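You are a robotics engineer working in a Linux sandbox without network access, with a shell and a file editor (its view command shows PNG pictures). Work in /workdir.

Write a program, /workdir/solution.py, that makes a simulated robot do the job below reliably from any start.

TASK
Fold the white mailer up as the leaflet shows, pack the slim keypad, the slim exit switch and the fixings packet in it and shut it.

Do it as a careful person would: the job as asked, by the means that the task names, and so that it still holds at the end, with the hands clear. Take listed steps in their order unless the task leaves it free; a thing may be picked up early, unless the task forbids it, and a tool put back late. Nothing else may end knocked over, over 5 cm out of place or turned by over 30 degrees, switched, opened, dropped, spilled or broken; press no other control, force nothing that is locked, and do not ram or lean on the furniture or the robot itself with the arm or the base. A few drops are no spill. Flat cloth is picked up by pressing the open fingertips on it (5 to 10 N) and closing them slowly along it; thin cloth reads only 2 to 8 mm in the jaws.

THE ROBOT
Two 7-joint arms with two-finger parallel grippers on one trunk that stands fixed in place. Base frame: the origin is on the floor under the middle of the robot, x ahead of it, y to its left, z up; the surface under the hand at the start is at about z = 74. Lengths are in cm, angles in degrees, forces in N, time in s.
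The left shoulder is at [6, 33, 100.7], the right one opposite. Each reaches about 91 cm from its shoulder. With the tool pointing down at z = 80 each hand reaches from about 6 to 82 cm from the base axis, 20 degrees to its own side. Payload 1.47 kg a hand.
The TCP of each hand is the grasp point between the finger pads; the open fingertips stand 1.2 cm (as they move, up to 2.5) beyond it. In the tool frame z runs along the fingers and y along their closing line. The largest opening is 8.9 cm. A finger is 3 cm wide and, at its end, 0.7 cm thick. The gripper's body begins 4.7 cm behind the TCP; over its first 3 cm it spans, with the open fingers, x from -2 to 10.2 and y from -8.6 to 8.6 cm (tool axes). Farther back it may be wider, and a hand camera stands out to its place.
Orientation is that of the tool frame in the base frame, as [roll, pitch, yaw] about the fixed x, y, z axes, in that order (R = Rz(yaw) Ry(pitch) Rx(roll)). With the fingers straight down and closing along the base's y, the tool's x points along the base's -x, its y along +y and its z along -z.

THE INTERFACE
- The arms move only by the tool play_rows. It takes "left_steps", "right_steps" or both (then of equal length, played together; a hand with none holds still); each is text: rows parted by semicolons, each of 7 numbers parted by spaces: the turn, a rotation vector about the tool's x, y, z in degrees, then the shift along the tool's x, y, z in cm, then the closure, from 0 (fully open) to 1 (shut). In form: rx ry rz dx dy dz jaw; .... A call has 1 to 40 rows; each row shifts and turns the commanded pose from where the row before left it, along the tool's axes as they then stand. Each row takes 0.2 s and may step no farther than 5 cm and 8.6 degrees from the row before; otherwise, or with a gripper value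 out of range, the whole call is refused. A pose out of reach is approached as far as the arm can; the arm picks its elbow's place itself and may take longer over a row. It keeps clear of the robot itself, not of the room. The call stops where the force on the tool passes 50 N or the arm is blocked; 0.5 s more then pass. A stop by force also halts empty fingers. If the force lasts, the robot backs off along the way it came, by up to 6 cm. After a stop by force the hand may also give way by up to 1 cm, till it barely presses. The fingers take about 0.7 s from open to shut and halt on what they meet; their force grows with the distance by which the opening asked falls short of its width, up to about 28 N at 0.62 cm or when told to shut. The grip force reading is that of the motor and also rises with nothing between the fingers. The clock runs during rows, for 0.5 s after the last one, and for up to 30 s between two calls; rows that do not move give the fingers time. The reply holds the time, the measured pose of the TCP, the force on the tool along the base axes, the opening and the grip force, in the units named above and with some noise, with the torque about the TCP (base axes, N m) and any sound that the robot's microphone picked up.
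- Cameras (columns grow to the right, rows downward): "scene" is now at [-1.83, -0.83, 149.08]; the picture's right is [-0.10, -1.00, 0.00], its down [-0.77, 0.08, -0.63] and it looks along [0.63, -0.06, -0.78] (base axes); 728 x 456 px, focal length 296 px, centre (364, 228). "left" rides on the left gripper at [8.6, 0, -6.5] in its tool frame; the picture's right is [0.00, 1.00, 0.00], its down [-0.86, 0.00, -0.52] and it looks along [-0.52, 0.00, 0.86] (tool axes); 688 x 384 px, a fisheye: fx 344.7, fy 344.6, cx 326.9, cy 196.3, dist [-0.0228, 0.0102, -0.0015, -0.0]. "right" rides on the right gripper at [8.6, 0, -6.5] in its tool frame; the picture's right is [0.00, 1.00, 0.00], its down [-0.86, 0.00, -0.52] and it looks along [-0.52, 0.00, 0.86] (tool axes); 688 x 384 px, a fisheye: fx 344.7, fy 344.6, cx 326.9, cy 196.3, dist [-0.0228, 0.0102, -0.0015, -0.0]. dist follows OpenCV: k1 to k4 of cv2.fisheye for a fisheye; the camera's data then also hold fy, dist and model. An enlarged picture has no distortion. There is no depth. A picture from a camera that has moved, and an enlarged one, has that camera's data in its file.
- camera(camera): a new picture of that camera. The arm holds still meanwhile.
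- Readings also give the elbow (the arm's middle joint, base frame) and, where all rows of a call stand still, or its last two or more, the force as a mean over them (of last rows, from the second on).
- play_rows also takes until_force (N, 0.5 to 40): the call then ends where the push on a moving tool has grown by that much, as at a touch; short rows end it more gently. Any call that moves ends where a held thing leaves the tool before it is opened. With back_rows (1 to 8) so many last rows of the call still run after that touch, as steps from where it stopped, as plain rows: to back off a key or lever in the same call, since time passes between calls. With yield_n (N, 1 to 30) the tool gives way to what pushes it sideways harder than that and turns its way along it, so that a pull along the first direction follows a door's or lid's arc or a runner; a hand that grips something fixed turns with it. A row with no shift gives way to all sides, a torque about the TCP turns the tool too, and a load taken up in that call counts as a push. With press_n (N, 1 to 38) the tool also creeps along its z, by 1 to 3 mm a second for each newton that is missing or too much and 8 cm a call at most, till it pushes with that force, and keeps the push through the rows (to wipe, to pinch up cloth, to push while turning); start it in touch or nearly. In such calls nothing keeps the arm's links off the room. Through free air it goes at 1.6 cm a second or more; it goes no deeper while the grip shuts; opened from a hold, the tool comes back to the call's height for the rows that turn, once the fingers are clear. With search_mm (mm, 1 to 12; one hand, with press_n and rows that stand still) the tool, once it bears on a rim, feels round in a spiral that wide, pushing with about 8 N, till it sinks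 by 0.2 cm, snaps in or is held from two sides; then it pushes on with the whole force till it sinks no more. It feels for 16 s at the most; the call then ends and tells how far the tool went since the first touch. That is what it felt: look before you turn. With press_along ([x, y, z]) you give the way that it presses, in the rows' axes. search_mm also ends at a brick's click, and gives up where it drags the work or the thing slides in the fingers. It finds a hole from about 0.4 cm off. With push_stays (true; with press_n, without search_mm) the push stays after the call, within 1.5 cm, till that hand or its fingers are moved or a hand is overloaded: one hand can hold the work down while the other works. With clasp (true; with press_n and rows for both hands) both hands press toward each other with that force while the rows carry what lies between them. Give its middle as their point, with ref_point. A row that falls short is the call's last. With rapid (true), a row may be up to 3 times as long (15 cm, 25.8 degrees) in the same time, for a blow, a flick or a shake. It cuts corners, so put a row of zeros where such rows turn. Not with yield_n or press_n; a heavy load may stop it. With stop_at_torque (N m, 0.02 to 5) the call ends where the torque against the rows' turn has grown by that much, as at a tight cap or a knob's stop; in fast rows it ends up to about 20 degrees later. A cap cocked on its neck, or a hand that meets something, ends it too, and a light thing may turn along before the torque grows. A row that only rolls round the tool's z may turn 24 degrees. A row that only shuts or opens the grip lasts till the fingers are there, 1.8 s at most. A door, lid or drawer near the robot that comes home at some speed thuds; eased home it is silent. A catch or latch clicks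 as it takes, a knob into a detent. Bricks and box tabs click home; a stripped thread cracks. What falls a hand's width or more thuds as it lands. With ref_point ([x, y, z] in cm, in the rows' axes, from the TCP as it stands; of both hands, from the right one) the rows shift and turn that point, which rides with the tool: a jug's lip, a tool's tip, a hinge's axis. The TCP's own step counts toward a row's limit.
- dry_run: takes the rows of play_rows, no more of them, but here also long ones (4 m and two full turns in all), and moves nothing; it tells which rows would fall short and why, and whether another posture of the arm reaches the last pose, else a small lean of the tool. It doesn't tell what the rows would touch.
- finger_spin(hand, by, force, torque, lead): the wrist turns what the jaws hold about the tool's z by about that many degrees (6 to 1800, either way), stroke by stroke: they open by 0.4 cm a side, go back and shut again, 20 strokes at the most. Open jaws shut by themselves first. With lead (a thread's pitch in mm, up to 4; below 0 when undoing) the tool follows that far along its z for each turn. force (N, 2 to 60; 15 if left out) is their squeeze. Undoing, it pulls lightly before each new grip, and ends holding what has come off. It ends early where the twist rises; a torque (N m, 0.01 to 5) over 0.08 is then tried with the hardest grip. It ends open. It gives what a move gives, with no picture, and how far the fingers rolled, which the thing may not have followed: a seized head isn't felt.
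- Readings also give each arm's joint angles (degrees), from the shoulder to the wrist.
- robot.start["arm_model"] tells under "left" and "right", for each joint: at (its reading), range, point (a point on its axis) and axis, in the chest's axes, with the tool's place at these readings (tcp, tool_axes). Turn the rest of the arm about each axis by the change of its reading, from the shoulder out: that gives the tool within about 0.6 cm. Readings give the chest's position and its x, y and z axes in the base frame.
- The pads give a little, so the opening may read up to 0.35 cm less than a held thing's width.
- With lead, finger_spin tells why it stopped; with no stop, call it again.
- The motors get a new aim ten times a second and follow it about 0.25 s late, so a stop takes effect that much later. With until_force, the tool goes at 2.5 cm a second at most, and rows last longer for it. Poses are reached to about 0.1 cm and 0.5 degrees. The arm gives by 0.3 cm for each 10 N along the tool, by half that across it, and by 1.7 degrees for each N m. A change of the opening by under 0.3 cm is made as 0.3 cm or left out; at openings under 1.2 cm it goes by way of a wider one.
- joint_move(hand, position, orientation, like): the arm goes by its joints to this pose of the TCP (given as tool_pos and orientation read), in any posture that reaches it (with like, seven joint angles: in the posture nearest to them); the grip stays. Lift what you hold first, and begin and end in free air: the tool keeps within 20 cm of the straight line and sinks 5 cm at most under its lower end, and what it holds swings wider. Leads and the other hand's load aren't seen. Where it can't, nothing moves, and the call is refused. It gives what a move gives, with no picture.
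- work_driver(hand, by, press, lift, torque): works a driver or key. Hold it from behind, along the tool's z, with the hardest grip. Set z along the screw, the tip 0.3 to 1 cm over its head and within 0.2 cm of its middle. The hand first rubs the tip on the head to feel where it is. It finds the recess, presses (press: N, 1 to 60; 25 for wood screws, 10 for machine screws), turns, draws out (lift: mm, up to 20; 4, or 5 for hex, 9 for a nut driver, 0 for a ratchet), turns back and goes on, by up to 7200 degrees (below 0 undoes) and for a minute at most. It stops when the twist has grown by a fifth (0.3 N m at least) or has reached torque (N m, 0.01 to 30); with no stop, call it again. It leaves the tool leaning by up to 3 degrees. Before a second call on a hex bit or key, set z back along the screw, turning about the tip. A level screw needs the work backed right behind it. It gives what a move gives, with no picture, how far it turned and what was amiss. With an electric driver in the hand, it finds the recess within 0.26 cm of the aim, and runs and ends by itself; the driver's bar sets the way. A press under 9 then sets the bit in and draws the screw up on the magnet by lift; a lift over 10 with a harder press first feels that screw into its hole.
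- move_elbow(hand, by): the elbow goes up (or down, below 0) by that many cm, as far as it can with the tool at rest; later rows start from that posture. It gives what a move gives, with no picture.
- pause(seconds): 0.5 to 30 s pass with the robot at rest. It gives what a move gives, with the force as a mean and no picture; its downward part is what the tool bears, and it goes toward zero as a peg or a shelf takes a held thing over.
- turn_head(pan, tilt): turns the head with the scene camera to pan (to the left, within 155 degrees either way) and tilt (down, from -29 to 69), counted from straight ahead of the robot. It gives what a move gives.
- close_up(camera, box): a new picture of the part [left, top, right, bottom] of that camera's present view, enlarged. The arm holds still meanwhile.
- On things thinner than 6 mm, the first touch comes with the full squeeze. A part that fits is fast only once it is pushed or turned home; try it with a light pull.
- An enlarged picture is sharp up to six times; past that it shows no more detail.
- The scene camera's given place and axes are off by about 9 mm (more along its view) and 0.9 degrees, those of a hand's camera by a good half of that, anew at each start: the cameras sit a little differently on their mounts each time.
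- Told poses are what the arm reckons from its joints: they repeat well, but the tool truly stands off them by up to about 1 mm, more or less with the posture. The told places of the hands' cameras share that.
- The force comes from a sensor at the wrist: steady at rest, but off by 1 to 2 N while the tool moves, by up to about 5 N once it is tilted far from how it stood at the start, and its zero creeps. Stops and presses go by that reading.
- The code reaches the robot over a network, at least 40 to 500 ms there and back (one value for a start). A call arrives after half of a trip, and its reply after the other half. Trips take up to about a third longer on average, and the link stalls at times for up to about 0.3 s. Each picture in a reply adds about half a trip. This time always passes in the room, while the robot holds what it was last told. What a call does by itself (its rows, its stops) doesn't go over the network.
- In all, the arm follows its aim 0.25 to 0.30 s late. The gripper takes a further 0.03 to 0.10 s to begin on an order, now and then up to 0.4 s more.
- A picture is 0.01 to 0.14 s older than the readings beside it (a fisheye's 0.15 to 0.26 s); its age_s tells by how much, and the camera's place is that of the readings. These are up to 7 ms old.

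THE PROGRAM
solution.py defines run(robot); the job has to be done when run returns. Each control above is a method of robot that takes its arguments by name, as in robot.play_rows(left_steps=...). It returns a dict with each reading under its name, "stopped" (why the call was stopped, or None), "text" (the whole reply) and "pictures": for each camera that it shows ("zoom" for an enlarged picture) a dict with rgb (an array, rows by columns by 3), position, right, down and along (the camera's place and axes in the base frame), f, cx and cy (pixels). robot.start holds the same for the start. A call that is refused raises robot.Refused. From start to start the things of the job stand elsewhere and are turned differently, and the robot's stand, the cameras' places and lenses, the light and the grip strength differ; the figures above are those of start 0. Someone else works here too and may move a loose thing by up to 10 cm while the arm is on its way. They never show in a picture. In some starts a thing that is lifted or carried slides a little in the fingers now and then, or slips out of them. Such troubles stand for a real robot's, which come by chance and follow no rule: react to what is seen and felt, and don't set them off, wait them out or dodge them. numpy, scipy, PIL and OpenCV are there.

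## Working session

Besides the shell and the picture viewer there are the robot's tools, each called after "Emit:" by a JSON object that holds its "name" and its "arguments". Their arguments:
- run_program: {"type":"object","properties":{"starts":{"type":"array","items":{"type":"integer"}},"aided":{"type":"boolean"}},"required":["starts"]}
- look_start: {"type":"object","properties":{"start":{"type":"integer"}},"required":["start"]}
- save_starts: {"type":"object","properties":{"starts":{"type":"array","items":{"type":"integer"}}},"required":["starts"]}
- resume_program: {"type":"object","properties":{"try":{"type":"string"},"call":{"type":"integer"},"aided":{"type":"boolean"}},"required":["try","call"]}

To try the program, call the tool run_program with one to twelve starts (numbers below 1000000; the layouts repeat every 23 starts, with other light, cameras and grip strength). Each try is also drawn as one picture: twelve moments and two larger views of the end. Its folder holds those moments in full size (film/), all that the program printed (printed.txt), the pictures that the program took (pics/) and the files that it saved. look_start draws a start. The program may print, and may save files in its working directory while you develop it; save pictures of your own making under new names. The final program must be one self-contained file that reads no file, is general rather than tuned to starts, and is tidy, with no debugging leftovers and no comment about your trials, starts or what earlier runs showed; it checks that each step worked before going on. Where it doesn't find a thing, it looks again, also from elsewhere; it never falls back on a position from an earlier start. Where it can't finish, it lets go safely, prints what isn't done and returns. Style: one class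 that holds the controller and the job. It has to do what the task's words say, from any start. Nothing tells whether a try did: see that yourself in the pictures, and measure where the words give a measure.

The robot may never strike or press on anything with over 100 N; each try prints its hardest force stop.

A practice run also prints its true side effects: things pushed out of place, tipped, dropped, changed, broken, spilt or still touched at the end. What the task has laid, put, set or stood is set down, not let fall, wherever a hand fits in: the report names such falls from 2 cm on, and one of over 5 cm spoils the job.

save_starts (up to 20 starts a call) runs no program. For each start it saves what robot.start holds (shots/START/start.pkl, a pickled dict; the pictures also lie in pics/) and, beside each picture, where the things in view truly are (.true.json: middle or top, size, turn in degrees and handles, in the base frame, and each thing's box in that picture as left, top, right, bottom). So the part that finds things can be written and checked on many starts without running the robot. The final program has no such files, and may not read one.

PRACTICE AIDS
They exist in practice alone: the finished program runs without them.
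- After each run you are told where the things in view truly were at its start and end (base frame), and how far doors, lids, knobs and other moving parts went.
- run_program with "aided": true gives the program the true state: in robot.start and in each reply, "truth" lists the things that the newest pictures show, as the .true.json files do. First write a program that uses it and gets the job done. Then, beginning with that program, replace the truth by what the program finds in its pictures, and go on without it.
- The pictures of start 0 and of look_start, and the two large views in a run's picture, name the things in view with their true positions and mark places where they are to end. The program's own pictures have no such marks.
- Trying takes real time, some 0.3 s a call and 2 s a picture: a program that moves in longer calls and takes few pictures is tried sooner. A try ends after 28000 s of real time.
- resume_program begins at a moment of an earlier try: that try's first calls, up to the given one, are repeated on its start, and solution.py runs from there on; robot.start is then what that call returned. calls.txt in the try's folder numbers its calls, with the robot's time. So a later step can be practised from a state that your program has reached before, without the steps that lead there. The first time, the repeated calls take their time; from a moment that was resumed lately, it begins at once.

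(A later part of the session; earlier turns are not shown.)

```bash
cd /workdir && cp prog.py prog_v7.py && cp prog.py solution.py && python summ.py 071 | cut -c1-200 | grep -v "^   P\|wood\|frontslip\|settle_posture" ; sed -n '/STEP rolling the right/,/STEP raising the left/p' runs/071_start76/log.txt | sed 's/|.*//; s/ M [0-9. -]* / /' | cut -c1-165 | head -52
```

```text
## 071_start75 ['430', 't1039', 'clear_hands:1077'] cal  u -0.15 v 0.12 yaw -0.9 worst [-0.15, 0.14, -0.7] measfail 0 strokes 1 parks 1
   BW . 128 . 83 79 . FW 132>78 ears 142>84 144>85 143>84 145>86 OW 82>45 83>45 rollF [20.8, 6.4] clicks ['roll_side*2', 'roll_side*2'] wings 150>. 151>. flap 140>84
   ! JUMP fixings packet [70.7, -40.4, 74.8] -> [66.8, -37.1, 74.8] yaw -91.0 tilt 0 <335 pack/pick:626
   ! RETREAT Setback('the fingers came down on the fixings packet') <337 retreat/back_off:824
The mailer is folded, packed and shut.
## 071_start76 ['487', 't1228', 'clear_hands:1077'] cal  u 0.06 v -0.25 yaw 0.3 worst [0.24, -0.33, 0.6] measfail 1 strokes 2 parks 1
   BW . 129 . 83 80 . FW 129>76 ears 142>84 146>87 140>82 142>84 OW 81>44 83>45 rollF [21.0, 16.9] clicks ['tabs*1', 'roll_side*2', 'roll_side*2'] wings 149>. 148>86 flap 139>84
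   ! RETREAT Setback('the thing has slipped from the fingers') <17 retreat/back_off:824
   ! RETREAT Setback('the tabs have not clicked home') <283 retreat/back_off:824
Setback in rolling the right side in: the tabs have not clicked home.
The mailer is folded, packed and shut.
## 071_start77 ['406', 't1012', 'clear_hands:1077'] cal  u -0.07 v 0.04 yaw -0.3 worst [0.09, -0.1, 0.3] measfail 0 strokes 1 parks 1
   BW . 128 . 83 79 . FW 131>78 ears 142>84 144>85 142>84 144>85 OW 82>44 82>45 rollF [19.2, 18.5] clicks ['roll_side*2', 'roll_side*2'] wings 150>. 152>. flap 140>84
## 071_start94 ['453', 't1107', 'clear_hands:1077'] cal  u -0.02 v -0.08 yaw -0.7 worst [0.26, -0.19, -0.8] measfail 0 strokes 6 parks 1
   BW . 128 . 83 79 . FW 132>78 ears 142>84 144>86 140>83 145>86 OW 81>44 83>45 rollF [7.1, 23.7] clicks ['roll_side*2', 'roll_side*2'] wings 150>. 148>87 flap 139>84
## 071_start151 ['413', 't1035', 'clear_hands:1077'] cal  u 0.08 v -0.01 yaw -0.4 worst [0.23, -0.12, 0.3] measfail 0 strokes 2 parks 1
   BW . 128 136 83 79 . FW 131>78 ears 144>86 145>86 141>83 145>86 OW 79>43 82>44 rollF [19.5, 17.1] clicks ['roll_side*2', 'roll_side*2'] wings 150>. 147>86 flap 139>84
   ! JUMP white mailer [44.4, -6.4, 74.2] -> [47.5, -6.4, 74.2] yaw -92.0 tilt 0 <119 raise_back:868
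## 071_start153 ['415', 't1080', 'clear_hands:1077'] cal  u 0.04 v -0.03 yaw 0.3 worst [0.22, -0.11, 0.4] measfail 2 strokes 2 parks 1
   BW . 129 . 84 79 . FW 131>78 ears 143>85 145>86 141>83 144>85 OW 79>43 82>44 rollF [20.4, 6.6] clicks ['roll_side*2', 'roll_side*2'] wings 151>. 148>87 flap 140>84
   ! JUMP white mailer [44.0, -7.0, 74.2] -> [47.6, -7.1, 74.2] yaw -92.0 tilt 0 <119 raise_back:868
STEP rolling the right side in @ 242
243 t606 change_hold/back_off:824 L[-8.5 1.7 3.3] F[-0.2 0.1 -0.8] w6.95 g0 BW=75 FW=73 LBE=84 LFE=86 RIW=5 RWT=13 STOP stopped in row 6 (left hand): the held thing 
244 t608 change_hold/back_off:824 L[-8.1 1.7 10.0] F[-0.4 0.4 -0.2] w6.95 g0 BW=75 FW=73 LBE=84 LFE=86 RIW=5 RWT=13 
245 t610 pinch/transfer:449 L[-9.7 -0.3 8.4] F[-0.4 0.4 -0.2] w4.44 g0 BW=75 FW=73 LBE=84 LFE=86 RIW=5 RWT=13 
246 t613 hold_side/pinch:786 L[-9.7 -0.2 4.6] F[-0.4 0.3 -0.2] w4.44 g0 BW=75 FW=73 LBE=84 LFE=86 RIW=5 RWT=13 
247 t616 hold_side/pinch:788 L[-10.0 -0.1 1.4] F[-0.5 0.2 -0.1] w0.29 g24 BW=75 FW=73 RIW=5 RWT=13 
248 t619 hold_side/press:432 L[-9.8 -0.1 0.3] F[-7.6 -4.5 26.5] w0.33 g25 BW=86 FW=84 RIW=5 RWT=13 
249 t620 roll_side:1003 R[26.0 -0.3 6.5] F[0.9 2.0 1.5] w0.00 g23 BW=86 FW=84 RIW=5 RWT=13 
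   SEE roll_side:1004 measure  err u 0.16 v -0.19 yaw -0.1
   SEE roll_side:1005 anchor  err u 0.20 v -0.19 yaw -0.1
251 t622 roll_side/curl_side:967 R[17.2 -0.2 6.4] F[1.1 1.8 1.3] w0.00 g22 RBE=82 RFE=84 RIW=5 ROW=43 RWT=13 
252 t624 roll_side/curl_side:968 R[11.5 -0.3 7.8] F[2.0 2.6 1.9] w0.00 g23 RIW=5 ROW=80 RWT=14 
253 t629 roll_side/curl_side:969 R[8.8 -0.2 6.4] F[0.4 -3.0 9.4] w0.00 g23 RIW=10 RWT=86 
254 t631 curl_side/press:432 R[8.8 -0.2 6.3] F[2.1 -3.7 10.7] w0.00 g22 RIW=10 RWT=87 
255 t632 roll_side/curl_side:973 R[9.4 -0.1 7.1] F[1.1 1.0 2.1] w0.00 g22 RIW=8 ROW=87 RWT=66 
256 t634 square_again/back_off:824 L[-9.9 -0.3 3.1] F[-0.3 0.4 -0.2] w4.49 g0 LBE=84 LFE=87 RIW=8 ROW=86 RWT=67 
257 t636 pinch/transfer:449 L[-9.8 -0.3 8.4] F[-0.3 0.3 -0.3] w4.49 g0 LBE=84 LFE=87 RIW=8 ROW=85 RWT=67 
258 t638 hold_side/pinch:786 L[-9.6 -0.3 4.5] F[-0.3 0.3 -0.1] w4.49 g0 LBE=84 LFE=87 RIW=8 ROW=85 RWT=67 
259 t642 hold_side/pinch:788 L[-9.7 -0.2 1.5] F[-2.2 0.2 0.0] w0.33 g25 RIW=8 ROW=85 RWT=68 
260 t644 hold_side/press:432 L[-9.6 -0.2 0.3] F[-9.2 -4.7 25.5] w0.35 g26 LBE=94 LFE=94 RIW=8 RLW=-3 ROW=85 RWT=68 
261 t645 roll_side/curl_side:975 R[9.1 -0.3 6.5] F[6.4 -2.8 14.0] w0.00 g22 LBE=94 LFE=94 RIW=12 ROW=86 RWT=82 
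262 t648 curl_side/press:432 R[9.1 -0.3 6.5] F[6.0 -2.5 14.0] w0.00 g22 LBE=94 LFE=94 RIW=12 ROW=87 RWT=82 
263 t660 curl_side/wait:350 L[-9.6 -0.2 0.3] F[-8.6 -3.7 24.6] w0.35 g26 R[9.1 -0.3 6.5] F[5.0 -2.4 13.4] w0.00 g22 LBE=94 LFE=94 RIW=12 ROW=87 RWT=81 
264 t663 roll_side/curl_side:978 R[9.7 -0.3 6.8] F[0.3 0.3 0.6] w6.01 g0 LBE=94 LFE=94 RIW=9 ROW=87 RWT=80 
265 t664 roll_side/curl_side:980 R[9.6 -0.3 5.3] F[0.6 -0.3 4.3] w6.05 g1 LBE=94 LFE=94 RIW=31 ROW=87 RWT=82 
266 t667 roll_side:1007 R[8.6 -0.4 0.9] F[-0.5 -0.5 1.4] w4.20 g1 LBE=94 LFE=94 RIW=66 RWT=84 
267 t671 roll_side:1009 R[9.8 -0.3 1.1] F[-1.5 0.9 0.8] w1.41 g0 LBE=94 LFE=94 RIW=107 RWT=70 STOP stopped in row 13 (right hand): the held thing left the tool; the 
268 t673 roll_side:1013 R[9.9 -0.4 1.1] F[-2.3 0.7 1.6] w0.92 g2 LBE=94 LFE=94 RIW=111 RWT=69 
269 t675 roll_side:1014 R[9.9 -0.3 0.6] F[-0.7 1.0 0.1] w0.92 g3 LBE=94 LFE=94 RIW=111 RWT=69 STOP stopped in row 5 (right hand): the held thing left the tool; the c
270 t678 roll_side:1014 R[9.9 -0.3 0.3] F[3.9 -4.7 20.7] w0.97 g3 LBE=94 LFE=94 RIW=111 RWT=69 
271 t682 roll_side:1015 R[10.0 -0.3 0.2] F[-0.3 0.7 8.9] w1.52 g0 LBE=94 LFE=94 RIW=111 RWT=69 
272 t684 roll_side:1013 R[9.9 -0.5 1.3] F[-3.8 0.4 0.6] w0.97 g7 LBE=94 LFE=94 RIW=111 RWT=69 
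273 t687 roll_side:1014 R[9.9 -0.4 0.3] F[3.5 -5.6 19.4] w0.92 g7 LBE=94 LFE=94 RIW=111 RWT=69 
274 t690 roll_side:1015 R[9.9 -0.3 0.2] F[-0.1 -1.2 7.6] w1.56 g1 LBE=94 LFE=94 RIW=111 RWT=69 
275 t693 roll_side:1013 R[9.8 -0.5 2.1] F[-3.9 0.7 0.8] w0.92 g18 LBE=94 LFE=94 RIW=112 RWT=68 
276 t697 roll_side:1014 R[9.9 -0.1 0.4] F[3.6 -3.3 20.2] w0.92 g15 LBE=94 LFE=94 RIW=110 RWT=70 
277 t700 roll_side:1015 R[9.8 -0.1 0.2] F[-0.1 3.0 8.1] w1.56 g0 LBE=94 LFE=94 RIW=110 RWT=70 
278 t703 roll_side:1018 R[9.9 -0.7 6.8] F[0.6 0.0 1.1] w0.00 g23 LBE=94 LFE=94 RIW=68 ROW=51 RWT=48 
279 t704 roll_side/touch:425 R[9.9 -0.7 6.4] F[0.6 0.5 1.5] w0.00 g23 LBE=94 LFE=94 RIW=70 ROW=50 RWT=50 
280 t706 roll_side/press:432 R[9.9 -0.7 6.4] F[3.6 -4.1 11.6] w0.00 g22 LBE=94 LFE=94 RIW=70 ROW=50 RWT=50 
281 t708 roll_side/press:432 R[9.8 -0.7 6.3] F[7.5 -8.0 24.1] w0.00 g22 LBE=94 LFE=94 RIW=71 ROW=50 RWT=50 
282 t711 roll_side:1022 R[23.7 -0.2 13.1] F[0.5 -0.2 0.7] w4.00 g0 LBE=94 LFE=94 RWT=48 
RETREAT Setback('the tabs have not clicked home')
283 t714 retreat/back_off:824 R[23.8 -0.3 23.2] F[0.4 0.0 0.5] w4.51 g0 LBE=94 LFE=94 
284 t716 retreat/back_off:824 L[-10.1 -0.4 9.0] F[-0.6 0.5 0.0] w4.49 g0 BW=79 FW=77 LBE=84 LFE=87 
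285 t717 retreat/rise:1145 R[23.9 -0.3 26.0] F[0.5 -0.1 0.5] w4.51 g0 BW=79 FW=77 LBE=84 LFE=87 RIW=66 
286 t719 retreat/rise:1145 L[-10.1 -0.3 26.1] F[-0.6 0.6 0.0] w4.49 g0 BW=79 FW=77 LBE=84 LFE=87 RIW=66 ROW=50 RWT=48 
287 t722 retreat/settle_posture:460 R[45.1 2.8 26.0] F[0.6 0.0 0.7] w8.89 g0 BW=79 FW=77 LBE=84 LFE=87 
288 t726 retreat/settle_posture:462 R[45.0 2.9 26.0] F[0.5 0.2 0.5] w8.89 g0 BW=79 FW=77 LBE=84 LFE=87 
289 t730 retreat/settle_posture:460 L[-59.0 -0.9 26.0] F[-0.4 0.6 -0.1] w8.89 g0 RBE=82 RFE=84 RIW=66 ROW=50 RWT=48 
290 t731 retreat/settle_posture:462 L[-58.9 -0.9 26.0] F[-0.5 0.5 -0.2] w8.89 g0 RBE=82 RFE=84 RIW=66 ROW=50 RWT=48 
291 t732 aside/transfer:449 R[45.0 2.7 26.0] F[0.6 0.0 0.5] w8.89 g0 RBE=82 RFE=84 RIW=66 ROW=50 RWT=48 
```

```bash
cd /workdir && cmp prog.py solution.py && echo same && wc -l solution.py && ls
```

```text
same
1205 solution.py
__pycache__
branch.py
core.py
data
dev.py
drv.py
ex.sh
job.py
kin.py
lay.py
lg.sh
lib.py
meas.pkl
pics
prog.py
prog_v1.py
prog_v2.py
prog_v3.py
prog_v4.py
prog_v5.py
prog_v6.py
prog_v7.py
rl.sh
runs
sheet.py
shots
showm.py
sight.py
solution.py
start0
stats0.py
summ.py
t_cal.py
t_find.py
t_g37.py
t_grasp.py
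t_inhand.py
t_items.py
t_items2.py
t_meas.py
t_meas2.py
t_one.py
t_vis.py
vis.py
```

Emit:
{"name": "run_program", "arguments": {"starts": [112,113,114,115,116,117,118,119,120,121,174,176]}}

```text
start 112: the program ran to its end; ended at 1032 s after 414 calls; force stops 1, the hardest at 50 N; side effects: none; picture: runs/072_start112/film.png
truly, at the start (base frame, cm): white mailer middle [50.3, 1.2, 74.1], turned -92.0 degrees; slim keypad middle [54.0, 34.9, 74.8], turned -97.0 degrees; white mailer inside top [50.7, 1.2, 74.3], turned -92.0 degrees; slim exit switch middle [59.8, -38.0, 74.8], turned -170.0 degrees; fixings packet middle [70.2, -21.0, 74.8], turned 12.0 degrees; white mailer left front ear middle [41.8, 14.3, 74.1], turned to -0.0 degrees (shut 90.0, open 0.0); white mailer left outer wall middle [50.8, 14.6, 74.1], turned to 0.0 degrees (shut 90.0, open 0.0); white mailer left wall top middle [51.0, 18.0, 74.1], turned to 0.0 degrees (shut 90.0, open 0.0); white mailer left inner wall middle [51.1, 21.3, 74.1], turned to 0.0 degrees (shut 90.0, open 0.0); white mailer front wall middle [41.2, 1.5, 74.1], turned to 0.0 degrees (shut 90.0, open 0.0); white mailer left back ear middle [59.9, 13.6, 74.1], turned to 0.0 degrees (shut 90.0, open 0.0); white mailer right inner wall middle [49.6, -18.9, 74.1], turned to 0.0 degrees (shut 90.0, open 0.0); white mailer right wall top middle [49.7, -15.6, 74.1], turned to 0.0 degrees (shut 90.0, open 0.0); white mailer back wall middle [59.5, 0.8, 74.1], turned to -0.0 degrees (shut 90.0, open 0.0); white mailer right back ear middle [58.9, -11.9, 74.1], turned to 0.0 degrees (shut 90.0, open 0.0); white mailer right outer wall middle [49.8, -12.2, 74.1], turned to 0.0 degrees (shut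 90.0, open 0.0)
truly, at the end (base frame, cm): white mailer middle [45.1, -7.0, 74.1], turned -92.0 degrees; slim keypad middle [45.8, -1.3, 75.1], turned -93.0 degrees; fixings packet middle [45.6, -7.0, 75.1], turned 89.0 degrees; white mailer right wall top middle [44.7, -17.0, 80.2], turned to 92.4 degrees (shut 90.0, open 0.0); white mailer right lid wing middle [44.7, -16.2, 77.8], turned to 89.0 degrees (shut 90.0, open 0.0); white mailer right outer wall middle [44.7, -17.3, 77.2], turned to 89.6 degrees (shut 90.0, open 0.0); white mailer right inner wall middle [44.7, -16.6, 77.2], turned to 87.0 degrees (shut 90.0, open 0.0); white mailer right back ear middle [48.0, -17.1, 77.0], turned to 89.6 degrees (shut 90.0, open 0.0); white mailer lid middle [45.1, -7.0, 80.1], turned to 90.5 degrees (shut 90.0, open 0.0); white mailer left wall top middle [45.4, 3.1, 80.2], turned to 93.6 degrees (shut 90.0, open 0.0); white mailer tuck flap middle [39.2, -6.7, 77.2], turned to 89.1 degrees (shut 90.0, open 0.0); white mailer front wall middle [38.9, -6.7, 77.2], turned to 89.2 degrees (shut 90.0, open 0.0); white mailer left outer wall middle [45.4, 3.4, 77.2], turned to 89.6 degrees (shut 90.0, open 0.0); white mailer back wall middle [51.1, -7.2, 77.2], turned to 91.2 degrees (shut 90.0, open 0.0); white mailer left lid wing middle [45.4, 2.3, 77.8], turned to 89.0 degrees (shut 90.0, open 0.0); white mailer left inner wall middle [45.4, 2.7, 77.2], turned to 85.7 degrees (shut 90.0, open 0.0)
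truly, parts that move: white mailer left front ear turns from 90 (shut) to 0 (open) degrees: -0 at the start, -0 to 144.4 on the way, 89.5 at the end; white mailer left outer wall turns from 90 (shut) to 0 (open) degrees: 0 at the start, -2.7 to 90.4 on the way, 89.6 at the end; white mailer left wall top turns from 90 (shut) to 0 (open) degrees: 0 at the start, 0 to 99.5 on the way, 93.6 at the end; white mailer left inner wall turns from 90 (shut) to 0 (open) degrees: 0 at the start, 0 to 100 on the way, 85.7 at the end; white mailer front wall turns from 90 (shut) to 0 (open) degrees: 0 at the start, 0 to 132.6 on the way, 89.2 at the end; white mailer left back ear turns from 90 (shut) to 0 (open) degrees: 0 at the start, -4.5 to 141.9 on the way, 89.6 at the end; white mailer right inner wall turns from 90 (shut) to 0 (open) degrees: 0 at the start, 0 to 109.5 on the way, 87 at the end; white mailer right wall top turns from 90 (shut) to 0 (open) degrees: 0 at the start, -0.2 to 98.7 on the way, 92.4 at the end
Setback in packing the fixings packet: stopped in row 7 (right hand): the force on the tool passed its limit at 50 N (the readings are from after the stop); the commanded pose is now the measured one.
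The mailer is folded, packed and shut.

start 113: the program ran to its end; ended at 1019 s after 417 calls; force stops 0; side effects: none; picture: runs/072_start113/film.png
truly, at the start (base frame, cm): white mailer middle [56.2, -2.8, 74.1], turned -114.0 degrees; slim keypad middle [72.4, 41.2, 74.8], turned 179.0 degrees; white mailer inside top [56.6, -3.0, 74.3], turned -114.0 degrees; slim exit switch middle [70.0, -30.4, 74.8], turned -72.0 degrees; fixings packet middle [50.3, -34.6, 74.8], turned -61.0 degrees; white mailer right back ear middle [59.4, -18.1, 74.1], turned to 0.0 degrees (shut 90.0, open 0.0); white mailer right inner wall middle [48.1, -21.2, 74.1], turned to 0.0 degrees (shut 90.0, open 0.0); white mailer right wall top middle [49.4, -18.2, 74.1], turned to 0.0 degrees (shut 90.0, open 0.0); white mailer right lid wing middle [68.4, -20.7, 74.1], turned to 0.0 degrees (shut 90.0, open 0.0); white mailer right outer wall middle [50.8, -15.1, 74.1], turned to 0.0 degrees (shut 90.0, open 0.0); white mailer left front ear middle [53.0, 12.5, 74.1], turned to -0.0 degrees (shut 90.0, open 0.0); white mailer right front ear middle [42.8, -10.8, 74.1], turned to -0.0 degrees (shut 90.0, open 0.0); white mailer back wall middle [64.6, -6.5, 74.1], turned to -0.0 degrees (shut 90.0, open 0.0); white mailer lid middle [72.9, -10.2, 74.1], turned to -0.0 degrees (shut 90.0, open 0.0); white mailer front wall middle [47.8, 0.9, 74.1], turned to 0.0 degrees (shut 90.0, open 0.0); white mailer left outer wall middle [61.6, 9.4, 74.1], turned to 0.0 degrees (shut 90.0, open 0.0)
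truly, at the end (base frame, cm): white mailer middle [44.5, -7.1, 74.1], turned -93.0 degrees; slim keypad middle [45.2, -0.8, 75.1], turned 87.0 degrees; white mailer right wall top middle [44.0, -17.1, 80.2], turned to 92.5 degrees (shut 90.0, open 0.0); white mailer right lid wing middle [44.0, -16.3, 77.8], turned to 89.0 degrees (shut 90.0, open 0.0); white mailer right outer wall middle [44.0, -17.4, 77.2], turned to 89.6 degrees (shut 90.0, open 0.0); white mailer right inner wall middle [44.0, -16.7, 77.2], turned to 86.8 degrees (shut 90.0, open 0.0); white mailer right back ear middle [47.3, -17.2, 77.0], turned to 89.6 degrees (shut 90.0, open 0.0); white mailer lid middle [44.5, -7.1, 80.1], turned to 90.3 degrees (shut 90.0, open 0.0); white mailer left wall top middle [45.0, 2.9, 80.2], turned to 93.0 degrees (shut 90.0, open 0.0); white mailer tuck flap middle [38.6, -6.8, 77.2], turned to 89.3 degrees (shut 90.0, open 0.0); white mailer front wall middle [38.3, -6.8, 77.2], turned to 89.1 degrees (shut 90.0, open 0.0); white mailer left outer wall middle [45.0, 3.3, 77.2], turned to 89.6 degrees (shut 90.0, open 0.0); white mailer back wall middle [50.6, -7.4, 77.2], turned to 91.2 degrees (shut 90.0, open 0.0); white mailer left lid wing middle [44.9, 2.2, 77.8], turned to 89.0 degrees (shut 90.0, open 0.0); white mailer left inner wall middle [45.0, 2.6, 77.2], turned to 86.3 degrees (shut 90.0, open 0.0)
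truly, parts that move: white mailer right back ear turns from 90 (shut) to 0 (open) degrees: 0 at the start, -1.4 to 143 on the way, 89.6 at the end; white mailer right inner wall turns from 90 (shut) to 0 (open) degrees: 0 at the start, 0 to 108.9 on the way, 86.8 at the end; white mailer right wall top turns from 90 (shut) to 0 (open) degrees: 0 at the start, 0 to 99.2 on the way, 92.5 at the end; white mailer right lid wing turns from 90 (shut) to 0 (open) degrees: 0 at the start, -1.5 to 151.5 on the way, 89 at the end; white mailer right outer wall turns from 90 (shut) to 0 (open) degrees: 0 at the start, 0 to 90.4 on the way, 89.6 at the end; white mailer left front ear turns from 90 (shut) to 0 (open) degrees: -0 at the start, -0 to 144.2 on the way, 89.5 at the end; white mailer right front ear turns from 90 (shut) to 0 (open) degrees: -0 at the start, -0 to 144.7 on the way, 89.5 at the end; white mailer back wall turns from 90 (shut) to 0 (open) degrees: -0 at the start, -0 to 127.9 on the way, 91.2 at the end
The mailer is folded, packed and shut.

start 114: the program ran to its end; ended at 1171 s after 424 calls; force stops 0; side effects: none; picture: runs/072_start114/film.png
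truly, at the start (base frame, cm): white mailer middle [60.3, 10.4, 74.1], turned -70.0 degrees; slim keypad middle [64.5, 36.8, 74.8], turned -139.0 degrees; white mailer inside top [60.6, 10.5, 74.3], turned -70.0 degrees; slim exit switch middle [61.6, -34.4, 74.8], turned -69.0 degrees; fixings packet middle [59.0, -23.6, 74.8], turned 173.0 degrees; white mailer left front ear middle [47.4, 19.3, 74.1], turned to -0.0 degrees (shut 90.0, open 0.0); white mailer left wall top middle [54.5, 26.2, 74.1], turned to 0.0 degrees (shut 90.0, open 0.0); white mailer left inner wall middle [53.4, 29.3, 74.1], turned to 0.0 degrees (shut 90.0, open 0.0); white mailer left outer wall middle [55.7, 23.0, 74.1], turned to 0.0 degrees (shut 90.0, open 0.0); white mailer front wall middle [51.6, 7.3, 74.1], turned to 0.0 degrees (shut 90.0, open 0.0); white mailer right front ear middle [56.1, -4.7, 74.1], turned to -0.0 degrees (shut 90.0, open 0.0); white mailer left back ear middle [64.4, 25.5, 74.1], turned to 0.0 degrees (shut 90.0, open 0.0); white mailer right inner wall middle [67.1, -8.5, 74.1], turned to 0.0 degrees (shut 90.0, open 0.0); white mailer back wall middle [68.9, 13.6, 74.1], turned to -0.0 degrees (shut 90.0, open 0.0); white mailer right wall top middle [66.0, -5.4, 74.1], turned to 0.0 degrees (shut 90.0, open 0.0); white mailer right outer wall middle [64.8, -2.2, 74.1], turned to 0.0 degrees (shut 90.0, open 0.0)
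truly, at the end (base frame, cm): white mailer middle [44.0, -6.9, 74.1], turned -88.0 degrees; slim keypad middle [44.8, -1.3, 75.1], turned 92.0 degrees; white mailer inside top [44.4, -6.9, 74.3], turned -88.0 degrees; fixings packet middle [44.3, -7.0, 75.1], turned -87.0 degrees; white mailer right wall top middle [44.4, -16.9, 80.2], turned to 90.8 degrees (shut 90.0, open 0.0); white mailer right lid wing middle [44.3, -16.1, 77.8], turned to 89.0 degrees (shut 90.0, open 0.0); white mailer right outer wall middle [44.4, -17.2, 77.2], turned to 89.6 degrees (shut 90.0, open 0.0); white mailer right inner wall middle [44.4, -16.5, 77.2], turned to 88.5 degrees (shut 90.0, open 0.0); white mailer right back ear middle [47.7, -16.7, 77.0], turned to 89.6 degrees (shut 90.0, open 0.0); white mailer lid middle [44.0, -6.9, 80.1], turned to 90.4 degrees (shut 90.0, open 0.0); white mailer left wall top middle [43.5, 3.1, 80.2], turned to 92.7 degrees (shut 90.0, open 0.0); white mailer tuck flap middle [38.1, -7.1, 77.2], turned to 89.2 degrees (shut 90.0, open 0.0); white mailer front wall middle [37.8, -7.2, 77.2], turned to 89.1 degrees (shut 90.0, open 0.0); white mailer left outer wall middle [43.5, 3.5, 77.2], turned to 89.6 degrees (shut 90.0, open 0.0); white mailer back wall middle [50.1, -6.6, 77.2], turned to 91.2 degrees (shut 90.0, open 0.0); white mailer left lid wing middle [43.6, 2.3, 77.8], turned to 89.0 degrees (shut 90.0, open 0.0)
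truly, parts that move: white mailer left front ear turns from 90 (shut) to 0 (open) degrees: -0 at the start, -0 to 147.3 on the way, 89.9 at the end; white mailer left wall top turns from 90 (shut) to 0 (open) degrees: 0 at the start, -0.1 to 99.3 on the way, 92.7 at the end; white mailer left inner wall turns from 90 (shut) to 0 (open) degrees: 0 at the start, 0 to 109.4 on the way, 86.6 at the end; white mailer left outer wall turns from 90 (shut) to 0 (open) degrees: 0 at the start, -3.1 to 90.5 on the way, 89.6 at the end; white mailer front wall turns from 90 (shut) to 0 (open) degrees: 0 at the start, 0 to 131.1 on the way, 89.1 at the end; white mailer right front ear turns from 90 (shut) to 0 (open) degrees: -0 at the start, -0 to 144.5 on the way, 89.5 at the end; white mailer left back ear turns from 90 (shut) to 0 (open) degrees: 0 at the start, -4.4 to 142.4 on the way, 89.9 at the end; white mailer right inner wall turns from 90 (shut) to 0 (open) degrees: 0 at the start, 0 to 108.6 on the way, 88.5 at the end
The mailer is folded, packed and shut.

start 115: the program ran to its end; ended at 1052 s after 426 calls; force stops 0; side effects: none; picture: runs/072_start115/film.png
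truly, at the start (base frame, cm): white mailer middle [54.0, -1.3, 74.1], turned -93.0 degrees; slim keypad middle [58.5, 37.0, 74.8], turned 156.0 degrees; white mailer inside top [54.4, -1.4, 74.3], turned -93.0 degrees; slim exit switch middle [47.3, -33.1, 74.8], turned -26.0 degrees; fixings packet middle [67.3, -23.6, 74.8], turned -59.0 degrees; white mailer right front ear middle [44.2, -13.5, 74.1], turned to -0.0 degrees (shut 90.0, open 0.0); white mailer right inner wall middle [52.8, -21.4, 74.1], turned to 0.0 degrees (shut 90.0, open 0.0); white mailer right wall top middle [53.0, -18.1, 74.1], turned to 0.0 degrees (shut 90.0, open 0.0); white mailer right outer wall middle [53.2, -14.7, 74.1], turned to 0.0 degrees (shut 90.0, open 0.0); white mailer left front ear middle [45.7, 11.9, 74.1], turned to -0.0 degrees (shut 90.0, open 0.0); white mailer left wall top middle [55.0, 15.4, 74.1], turned to 0.0 degrees (shut 90.0, open 0.0); white mailer left outer wall middle [54.8, 12.0, 74.1], turned to 0.0 degrees (shut 90.0, open 0.0); white mailer front wall middle [44.8, -0.8, 74.1], turned to 0.0 degrees (shut 90.0, open 0.0); white mailer left inner wall middle [55.2, 18.7, 74.1], turned to 0.0 degrees (shut 90.0, open 0.0); white mailer right back ear middle [62.3, -14.6, 74.1], turned to 0.0 degrees (shut 90.0, open 0.0); white mailer left back ear middle [63.8, 10.8, 74.1], turned to 0.0 degrees (shut 90.0, open 0.0)
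truly, at the end (base frame, cm): white mailer middle [44.4, -6.8, 74.1], turned -92.0 degrees; slim keypad middle [45.0, -0.5, 75.1], turned 88.0 degrees; fixings packet middle [44.6, -6.8, 75.1], turned 88.0 degrees; white mailer right wall top middle [44.1, -16.8, 80.2], turned to 92.3 degrees (shut 90.0, open 0.0); white mailer right lid wing middle [44.1, -16.0, 77.8], turned to 89.0 degrees (shut 90.0, open 0.0); white mailer right outer wall middle [44.0, -17.1, 77.2], turned to 89.6 degrees (shut 90.0, open 0.0); white mailer right inner wall middle [44.1, -16.4, 77.2], turned to 87.1 degrees (shut 90.0, open 0.0); white mailer right back ear middle [47.4, -16.9, 77.0], turned to 89.6 degrees (shut 90.0, open 0.0); white mailer lid middle [44.4, -6.8, 80.1], turned to 90.3 degrees (shut 90.0, open 0.0); white mailer left wall top middle [44.7, 3.2, 80.2], turned to 92.7 degrees (shut 90.0, open 0.0); white mailer tuck flap middle [38.5, -6.6, 77.2], turned to 89.3 degrees (shut 90.0, open 0.0); white mailer front wall middle [38.2, -6.6, 77.2], turned to 89.1 degrees (shut 90.0, open 0.0); white mailer left outer wall middle [44.7, 3.6, 77.2], turned to 89.6 degrees (shut 90.0, open 0.0); white mailer back wall middle [50.5, -7.0, 77.2], turned to 91.2 degrees (shut 90.0, open 0.0); white mailer left lid wing middle [44.6, 2.5, 77.8], turned to 89.0 degrees (shut 90.0, open 0.0); white mailer left inner wall middle [44.7, 2.9, 77.2], turned to 86.6 degrees (shut 90.0, open 0.0)
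truly, parts that move: white mailer right front ear turns from 90 (shut) to 0 (open) degrees: -0 at the start, -0 to 143.6 on the way, 89.5 at the end; white mailer right inner wall turns from 90 (shut) to 0 (open) degrees: 0 at the start, 0 to 108.4 on the way, 87.1 at the end; white mailer right wall top turns from 90 (shut) to 0 (open) degrees: 0 at the start, -0.1 to 99.3 on the way, 92.3 at the end; white mailer right outer wall turns from 90 (shut) to 0 (open) degrees: 0 at the start, 0 to 90.4 on the way, 89.6 at the end; white mailer left front ear turns from 90 (shut) to 0 (open) degrees: -0 at the start, -0 to 145.2 on the way, 89.6 at the end; white mailer left wall top turns from 90 (shut) to 0 (open) degrees: 0 at the start, -0.2 to 99.2 on the way, 92.7 at the end; white mailer left outer wall turns from 90 (shut) to 0 (open) degrees: 0 at the start, -2.4 to 90.5 on the way, 89.6 at the end; white mailer front wall turns from 90 (shut) to 0 (open) degrees: 0 at the start, 0 to 133.2 on the way, 89.1 at the end
The mailer is folded, packed and shut.

start 116: the program ran to its end; ended at 1109 s after 455 calls; force stops 0; side effects: none; picture: runs/072_start116/film.png
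truly, at the start (base frame, cm): white mailer middle [56.2, 0.9, 74.1], turned 73.0 degrees; slim keypad middle [65.9, 33.1, 74.8], turned 62.0 degrees; white mailer inside top [55.8, 1.1, 74.3], turned 73.0 degrees; slim exit switch middle [47.2, -31.7, 74.8], turned 60.0 degrees; fixings packet middle [57.9, -36.9, 74.8], turned -20.0 degrees; white mailer right lid wing middle [41.9, 17.2, 74.1], turned to 0.0 degrees (shut 90.0, open 0.0); white mailer left inner wall middle [50.4, -18.3, 74.1], turned to 0.0 degrees (shut 90.0, open 0.0); white mailer right back ear middle [51.2, 15.7, 74.1], turned to 0.0 degrees (shut 90.0, open 0.0); white mailer left wall top middle [51.4, -15.1, 74.1], turned to 0.0 degrees (shut 90.0, open 0.0); white mailer lid middle [38.7, 6.2, 74.1], turned to -0.0 degrees (shut 90.0, open 0.0); white mailer back wall middle [47.4, 3.6, 74.1], turned to -0.0 degrees (shut 90.0, open 0.0); white mailer left outer wall middle [52.4, -11.9, 74.1], turned to 0.0 degrees (shut 90.0, open 0.0); white mailer tuck flap middle [30.4, 8.7, 74.1], turned to -0.0 degrees (shut 90.0, open 0.0); white mailer left back ear middle [43.9, -8.7, 74.1], turned to 0.0 degrees (shut 90.0, open 0.0); white mailer right outer wall middle [60.1, 13.8, 74.1], turned to 0.0 degrees (shut 90.0, open 0.0); white mailer right wall top middle [61.0, 17.0, 74.1], turned to 0.0 degrees (shut 90.0, open 0.0)
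truly, at the end (base frame, cm): white mailer middle [44.3, -7.1, 74.1], turned -92.0 degrees; slim keypad middle [44.9, -1.5, 75.1], turned -92.0 degrees; fixings packet middle [44.8, -7.3, 75.1], turned 88.0 degrees; white mailer right wall top middle [44.0, -17.1, 80.2], turned to 91.9 degrees (shut 90.0, open 0.0); white mailer right lid wing middle [44.0, -16.3, 77.8], turned to 89.0 degrees (shut 90.0, open 0.0); white mailer right outer wall middle [43.9, -17.5, 77.2], turned to 89.6 degrees (shut 90.0, open 0.0); white mailer right inner wall middle [44.0, -16.7, 77.2], turned to 87.5 degrees (shut 90.0, open 0.0); white mailer right back ear middle [47.3, -17.2, 77.0], turned to 89.6 degrees (shut 90.0, open 0.0); white mailer lid middle [44.3, -7.1, 80.1], turned to 90.5 degrees (shut 90.0, open 0.0); white mailer left wall top middle [44.6, 2.9, 80.2], turned to 92.8 degrees (shut 90.0, open 0.0); white mailer tuck flap middle [38.4, -6.9, 77.2], turned to 89.1 degrees (shut 90.0, open 0.0); white mailer front wall middle [38.1, -6.9, 77.2], turned to 89.1 degrees (shut 90.0, open 0.0); white mailer left outer wall middle [44.6, 3.2, 77.2], turned to 89.6 degrees (shut 90.0, open 0.0); white mailer back wall middle [50.3, -7.3, 77.2], turned to 91.2 degrees (shut 90.0, open 0.0); white mailer left lid wing middle [44.5, 2.1, 77.8], turned to 89.0 degrees (shut 90.0, open 0.0); white mailer left inner wall middle [44.6, 2.5, 77.2], turned to 86.5 degrees (shut 90.0, open 0.0)
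truly, parts that move: white mailer right lid wing turns from 90 (shut) to 0 (open) degrees: 0 at the start, -1.5 to 152.4 on the way, 89 at the end; white mailer left inner wall turns from 90 (shut) to 0 (open) degrees: 0 at the start, 0 to 109.6 on the way, 86.5 at the end; white mailer right back ear turns from 90 (shut) to 0 (open) degrees: 0 at the start, -1.2 to 141.9 on the way, 89.6 at the end; white mailer left wall top turns from 90 (shut) to 0 (open) degrees: 0 at the start, -0.3 to 99.1 on the way, 92.8 at the end; white mailer lid turns from 90 (shut) to 0 (open) degrees: -0 at the start, -55.7 to 91 on the way, 90.5 at the end; white mailer back wall turns from 90 (shut) to 0 (open) degrees: -0 at the start, -0 to 126.9 on the way, 91.2 at the end; white mailer left outer wall turns from 90 (shut) to 0 (open) degrees: 0 at the start, -0.4 to 90.4 on the way, 89.6 at the end; white mailer tuck flap turns from 90 (shut) to 0 (open) degrees: -0 at the start, -57 to 139.3 on the way, 89.1 at the end
The mailer is folded, packed and shut.

start 117: the program ran to its end; ended at 1279 s after 468 calls; force stops 0; side effects: none; picture: runs/072_start117/film.png
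truly, at the start (base frame, cm): white mailer middle [69.4, 21.3, 74.1], turned 83.0 degrees; slim keypad middle [61.7, 49.1, 74.8], turned 101.0 degrees; white mailer inside top [69.0, 21.4, 74.3], turned 83.0 degrees; slim exit switch middle [79.6, -13.9, 74.8], turned 72.0 degrees; fixings packet middle [53.3, -27.4, 74.8], turned -59.0 degrees; white mailer left inner wall middle [67.1, 1.3, 74.1], turned to 0.0 degrees (shut 90.0, open 0.0); white mailer right lid wing middle [52.4, 34.8, 74.1], turned to 0.0 degrees (shut 90.0, open 0.0); white mailer left back ear middle [58.9, 9.7, 74.1], turned to 0.0 degrees (shut 90.0, open 0.0); white mailer left wall top middle [67.4, 4.6, 74.1], turned to 0.0 degrees (shut 90.0, open 0.0); white mailer left lid wing middle [49.8, 12.0, 74.1], turned to 0.0 degrees (shut 90.0, open 0.0); white mailer lid middle [51.2, 23.4, 74.1], turned to -0.0 degrees (shut 90.0, open 0.0); white mailer right back ear middle [61.8, 35.0, 74.1], turned to 0.0 degrees (shut 90.0, open 0.0); white mailer tuck flap middle [42.6, 24.4, 74.1], turned to -0.0 degrees (shut 90.0, open 0.0); white mailer left outer wall middle [67.8, 8.0, 74.1], turned to 0.0 degrees (shut 90.0, open 0.0); white mailer back wall middle [60.2, 22.4, 74.1], turned to -0.0 degrees (shut 90.0, open 0.0); white mailer right outer wall middle [70.9, 34.6, 74.1], turned to 0.0 degrees (shut 90.0, open 0.0)
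truly, at the end (base frame, cm): white mailer middle [44.9, -7.1, 74.1], turned -88.0 degrees; slim keypad middle [45.3, -1.4, 75.1], turned 90.0 degrees; white mailer inside top [45.3, -7.1, 74.3], turned -88.0 degrees; fixings packet middle [45.2, -7.2, 75.1], turned 92.0 degrees; white mailer right wall top middle [45.1, -17.1, 80.2], turned to 90.6 degrees (shut 90.0, open 0.0); white mailer right lid wing middle [45.1, -16.3, 77.8], turned to 89.0 degrees (shut 90.0, open 0.0); white mailer right outer wall middle [45.2, -17.5, 77.2], turned to 89.6 degrees (shut 90.0, open 0.0); white mailer right inner wall middle [45.1, -16.7, 77.2], turned to 88.8 degrees (shut 90.0, open 0.0); white mailer right back ear middle [48.5, -17.0, 77.0], turned to 89.6 degrees (shut 90.0, open 0.0); white mailer lid middle [44.9, -7.1, 80.0], turned to 90.7 degrees (shut 90.0, open 0.0); white mailer left wall top middle [44.6, 2.9, 80.2], turned to 93.6 degrees (shut 90.0, open 0.0); white mailer front wall middle [38.7, -7.3, 77.2], turned to 89.1 degrees (shut 90.0, open 0.0); white mailer tuck flap middle [39.0, -7.3, 77.1], turned to 88.9 degrees (shut 90.0, open 0.0); white mailer left outer wall middle [44.6, 3.2, 77.2], turned to 89.6 degrees (shut 90.0, open 0.0); white mailer back wall middle [50.9, -6.9, 77.2], turned to 91.2 degrees (shut 90.0, open 0.0); white mailer left lid wing middle [44.6, 2.1, 77.8], turned to 89.0 degrees (shut 90.0, open 0.0)
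truly, parts that move: white mailer left inner wall turns from 90 (shut) to 0 (open) degrees: 0 at the start, 0 to 100.1 on the way, 85.7 at the end; white mailer right lid wing turns from 90 (shut) to 0 (open) degrees: 0 at the start, -1.5 to 151.2 on the way, 89 at the end; white mailer left back ear turns from 90 (shut) to 0 (open) degrees: 0 at the start, -4.9 to 141.7 on the way, 89.6 at the end; white mailer left wall top turns from 90 (shut) to 0 (open) degrees: 0 at the start, -0.1 to 98.9 on the way, 93.6 at the end; white mailer left lid wing turns from 90 (shut) to 0 (open) degrees: 0 at the start, 0 to 149.9 on the way, 89 at the end; white mailer lid turns from 90 (shut) to 0 (open) degrees: -0 at the start, -56.2 to 91 on the way, 90.7 at the end; white mailer right back ear turns from 90 (shut) to 0 (open) degrees: 0 at the start, -1.4 to 140.7 on the way, 89.6 at the end; white mailer tuck flap turns from 90 (shut) to 0 (open) degrees: -0 at the start, -56.2 to 139.2 on the way, 88.9 at the end
The mailer is folded, packed and shut.

start 118: the program ran to its end; ended at 1088 s after 434 calls; force stops 0; side effects: none; picture: runs/072_start118/film.png
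truly, at the start (base frame, cm): white mailer middle [50.3, 5.3, 74.1], turned -122.0 degrees; slim keypad middle [56.1, 40.3, 74.8], turned 53.0 degrees; white mailer inside top [50.6, 5.1, 74.3], turned -122.0 degrees; slim exit switch middle [51.1, -28.6, 74.8], turned -105.0 degrees; fixings packet middle [65.3, -25.5, 74.8], turned 5.0 degrees; white mailer left front ear middle [49.3, 20.9, 74.1], turned to -0.0 degrees (shut 90.0, open 0.0); white mailer right lid wing middle [59.8, -14.1, 74.1], turned to 0.0 degrees (shut 90.0, open 0.0); white mailer right back ear middle [51.3, -10.3, 74.1], turned to 0.0 degrees (shut 90.0, open 0.0); white mailer left wall top middle [59.1, 19.6, 74.1], turned to 0.0 degrees (shut 90.0, open 0.0); white mailer left outer wall middle [57.3, 16.7, 74.1], turned to 0.0 degrees (shut 90.0, open 0.0); white mailer left inner wall middle [60.9, 22.4, 74.1], turned to 0.0 degrees (shut 90.0, open 0.0); white mailer front wall middle [42.5, 10.1, 74.1], turned to 0.0 degrees (shut 90.0, open 0.0); white mailer right inner wall middle [39.7, -11.8, 74.1], turned to 0.0 degrees (shut 90.0, open 0.0); white mailer right wall top middle [41.4, -9.0, 74.1], turned to 0.0 degrees (shut 90.0, open 0.0); white mailer lid middle [65.8, -4.3, 74.1], turned to -0.0 degrees (shut 90.0, open 0.0); white mailer tuck flap middle [73.2, -8.9, 74.1], turned to -0.0 degrees (shut 90.0, open 0.0)
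truly, at the end (base frame, cm): white mailer middle [44.3, -7.3, 74.1], turned -93.0 degrees; slim keypad middle [45.0, -1.0, 75.1], turned -93.0 degrees; fixings packet middle [44.6, -7.2, 75.1], turned 87.0 degrees; white mailer right wall top middle [43.8, -17.3, 80.2], turned to 92.0 degrees (shut 90.0, open 0.0); white mailer right lid wing middle [43.8, -16.5, 77.8], turned to 89.0 degrees (shut 90.0, open 0.0); white mailer right outer wall middle [43.7, -17.6, 77.2], turned to 89.6 degrees (shut 90.0, open 0.0); white mailer right inner wall middle [43.8, -16.9, 77.2], turned to 87.3 degrees (shut 90.0, open 0.0); white mailer right back ear middle [47.1, -17.5, 77.0], turned to 89.6 degrees (shut 90.0, open 0.0); white mailer lid middle [44.3, -7.3, 80.1], turned to 90.5 degrees (shut 90.0, open 0.0); white mailer left wall top middle [44.8, 2.7, 80.2], turned to 93.3 degrees (shut 90.0, open 0.0); white mailer tuck flap middle [38.4, -7.0, 77.2], turned to 89.1 degrees (shut 90.0, open 0.0); white mailer front wall middle [38.1, -7.0, 77.2], turned to 89.2 degrees (shut 90.0, open 0.0); white mailer left outer wall middle [44.8, 3.0, 77.2], turned to 89.6 degrees (shut 90.0, open 0.0); white mailer back wall middle [50.4, -7.6, 77.2], turned to 91.2 degrees (shut 90.0, open 0.0); white mailer left lid wing middle [44.7, 1.9, 77.8], turned to 89.5 degrees (shut 90.0, open 0.0); white mailer left inner wall middle [44.8, 2.3, 77.2], turned to 86.1 degrees (shut 90.0, open 0.0)
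truly, parts that move: white mailer left front ear turns from 90 (shut) to 0 (open) degrees: -0 at the start, -0 to 143.8 on the way, 89.5 at the end; white mailer right lid wing turns from 90 (shut) to 0 (open) degrees: 0 at the start, -1.5 to 151.7 on the way, 89 at the end; white mailer right back ear turns from 90 (shut) to 0 (open) degrees: 0 at the start, -1.2 to 142.9 on the way, 89.6 at the end; white mailer left wall top turns from 90 (shut) to 0 (open) degrees: 0 at the start, -0.3 to 99.5 on the way, 93.3 at the end; white mailer left outer wall turns from 90 (shut) to 0 (open) degrees: 0 at the start, -2.4 to 90.4 on the way, 89.6 at the end; white mailer left inner wall turns from 90 (shut) to 0 (open) degrees: 0 at the start, 0 to 101.3 on the way, 86.1 at the end; white mailer front wall turns from 90 (shut) to 0 (open) degrees: 0 at the start, 0 to 133.3 on the way, 89.2 at the end; white mailer right inner wall turns from 90 (shut) to 0 (open) degrees: 0 at the start, 0 to 109.3 on the way, 87.3 at the end
Setback in packing the keypad: the fingers came down on the keypad.
The mailer is folded, packed and shut.

start 119: the program ran to its end; ended at 1071 s after 407 calls; force stops 0; side effects: none; picture: runs/072_start119/film.png
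truly, at the start (base frame, cm): white mailer middle [52.4, -5.8, 74.1], turned -53.0 degrees; slim keypad middle [65.2, 32.7, 74.8], turned -139.0 degrees; white mailer inside top [52.7, -5.6, 74.3], turned -53.0 degrees; slim exit switch middle [53.7, -42.8, 74.8], turned 80.0 degrees; fixings packet middle [68.8, -33.7, 74.8], turned -17.0 degrees; white mailer right front ear middle [52.8, -21.5, 74.1], turned to -0.0 degrees (shut 90.0, open 0.0); white mailer right inner wall middle [64.5, -21.9, 74.1], turned to 0.0 degrees (shut 90.0, open 0.0); white mailer right wall top middle [62.5, -19.2, 74.1], turned to 0.0 degrees (shut 90.0, open 0.0); white mailer left inner wall middle [40.3, 10.2, 74.1], turned to 0.0 degrees (shut 90.0, open 0.0); white mailer left wall top middle [42.3, 7.6, 74.1], turned to 0.0 degrees (shut 90.0, open 0.0); white mailer left outer wall middle [44.3, 4.9, 74.1], turned to 0.0 degrees (shut 90.0, open 0.0); white mailer right outer wall middle [60.5, -16.5, 74.1], turned to 0.0 degrees (shut 90.0, open 0.0); white mailer left front ear middle [37.5, -1.1, 74.1], turned to -0.0 degrees (shut 90.0, open 0.0); white mailer left back ear middle [52.0, 9.8, 74.1], turned to 0.0 degrees (shut 90.0, open 0.0); white mailer front wall middle [45.1, -11.4, 74.1], turned to 0.0 degrees (shut 90.0, open 0.0); white mailer right back ear middle [67.3, -10.5, 74.1], turned to 0.0 degrees (shut 90.0, open 0.0)
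truly, at the end (base frame, cm): white mailer middle [44.1, -7.6, 74.1], turned -89.0 degrees; slim keypad middle [44.5, -1.5, 75.1], turned 90.0 degrees; white mailer inside top [44.5, -7.6, 74.3], turned -89.0 degrees; fixings packet middle [44.5, -7.7, 75.1], turned 90.0 degrees; white mailer right wall top middle [44.2, -17.6, 80.2], turned to 91.5 degrees (shut 90.0, open 0.0); white mailer right lid wing middle [44.2, -16.9, 77.8], turned to 89.0 degrees (shut 90.0, open 0.0); white mailer right outer wall middle [44.2, -18.0, 77.2], turned to 89.6 degrees (shut 90.0, open 0.0); white mailer right inner wall middle [44.2, -17.3, 77.2], turned to 87.9 degrees (shut 90.0, open 0.0); white mailer right back ear middle [47.6, -17.6, 77.0], turned to 89.6 degrees (shut 90.0, open 0.0); white mailer lid middle [44.1, -7.6, 80.1], turned to 90.4 degrees (shut 90.0, open 0.0); white mailer left wall top middle [43.9, 2.4, 80.2], turned to 91.1 degrees (shut 90.0, open 0.0); white mailer tuck flap middle [38.2, -7.7, 77.2], turned to 89.2 degrees (shut 90.0, open 0.0); white mailer front wall middle [37.9, -7.7, 77.2], turned to 89.1 degrees (shut 90.0, open 0.0); white mailer left outer wall middle [43.9, 2.7, 77.2], turned to 89.6 degrees (shut 90.0, open 0.0); white mailer back wall middle [50.2, -7.5, 77.2], turned to 91.2 degrees (shut 90.0, open 0.0); white mailer left lid wing middle [43.9, 1.6, 77.8], turned to 89.2 degrees (shut 90.0, open 0.0)
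truly, parts that move: white mailer right front ear turns from 90 (shut) to 0 (open) degrees: -0 at the start, -0 to 143.3 on the way, 89.5 at the end; white mailer right inner wall turns from 90 (shut) to 0 (open) degrees: 0 at the start, 0 to 106.3 on the way, 87.9 at the end; white mailer right wall top turns from 90 (shut) to 0 (open) degrees: 0 at the start, 0 to 98.3 on the way, 91.5 at the end; white mailer left inner wall turns from 90 (shut) to 0 (open) degrees: 0 at the start, 0 to 109.6 on the way, 88.2 at the end; white mailer left wall top turns from 90 (shut) to 0 (open) degrees: 0 at the start, -0.1 to 99.3 on the way, 91.1 at the end; white mailer left outer wall turns from 90 (shut) to 0 (open) degrees: 0 at the start, -2 to 90.5 on the way, 89.6 at the end; white mailer right outer wall turns from 90 (shut) to 0 (open) degrees: 0 at the start, 0 to 90.4 on the way, 89.6 at the end; white mailer left front ear turns from 90 (shut) to 0 (open) degrees: -0 at the start, -0 to 145.9 on the way, 89.5 at the end
The mailer is folded, packed and shut.

start 120: the program ran to its end; ended at 1132 s after 442 calls; force stops 0; side effects: none; picture: runs/072_start120/film.png
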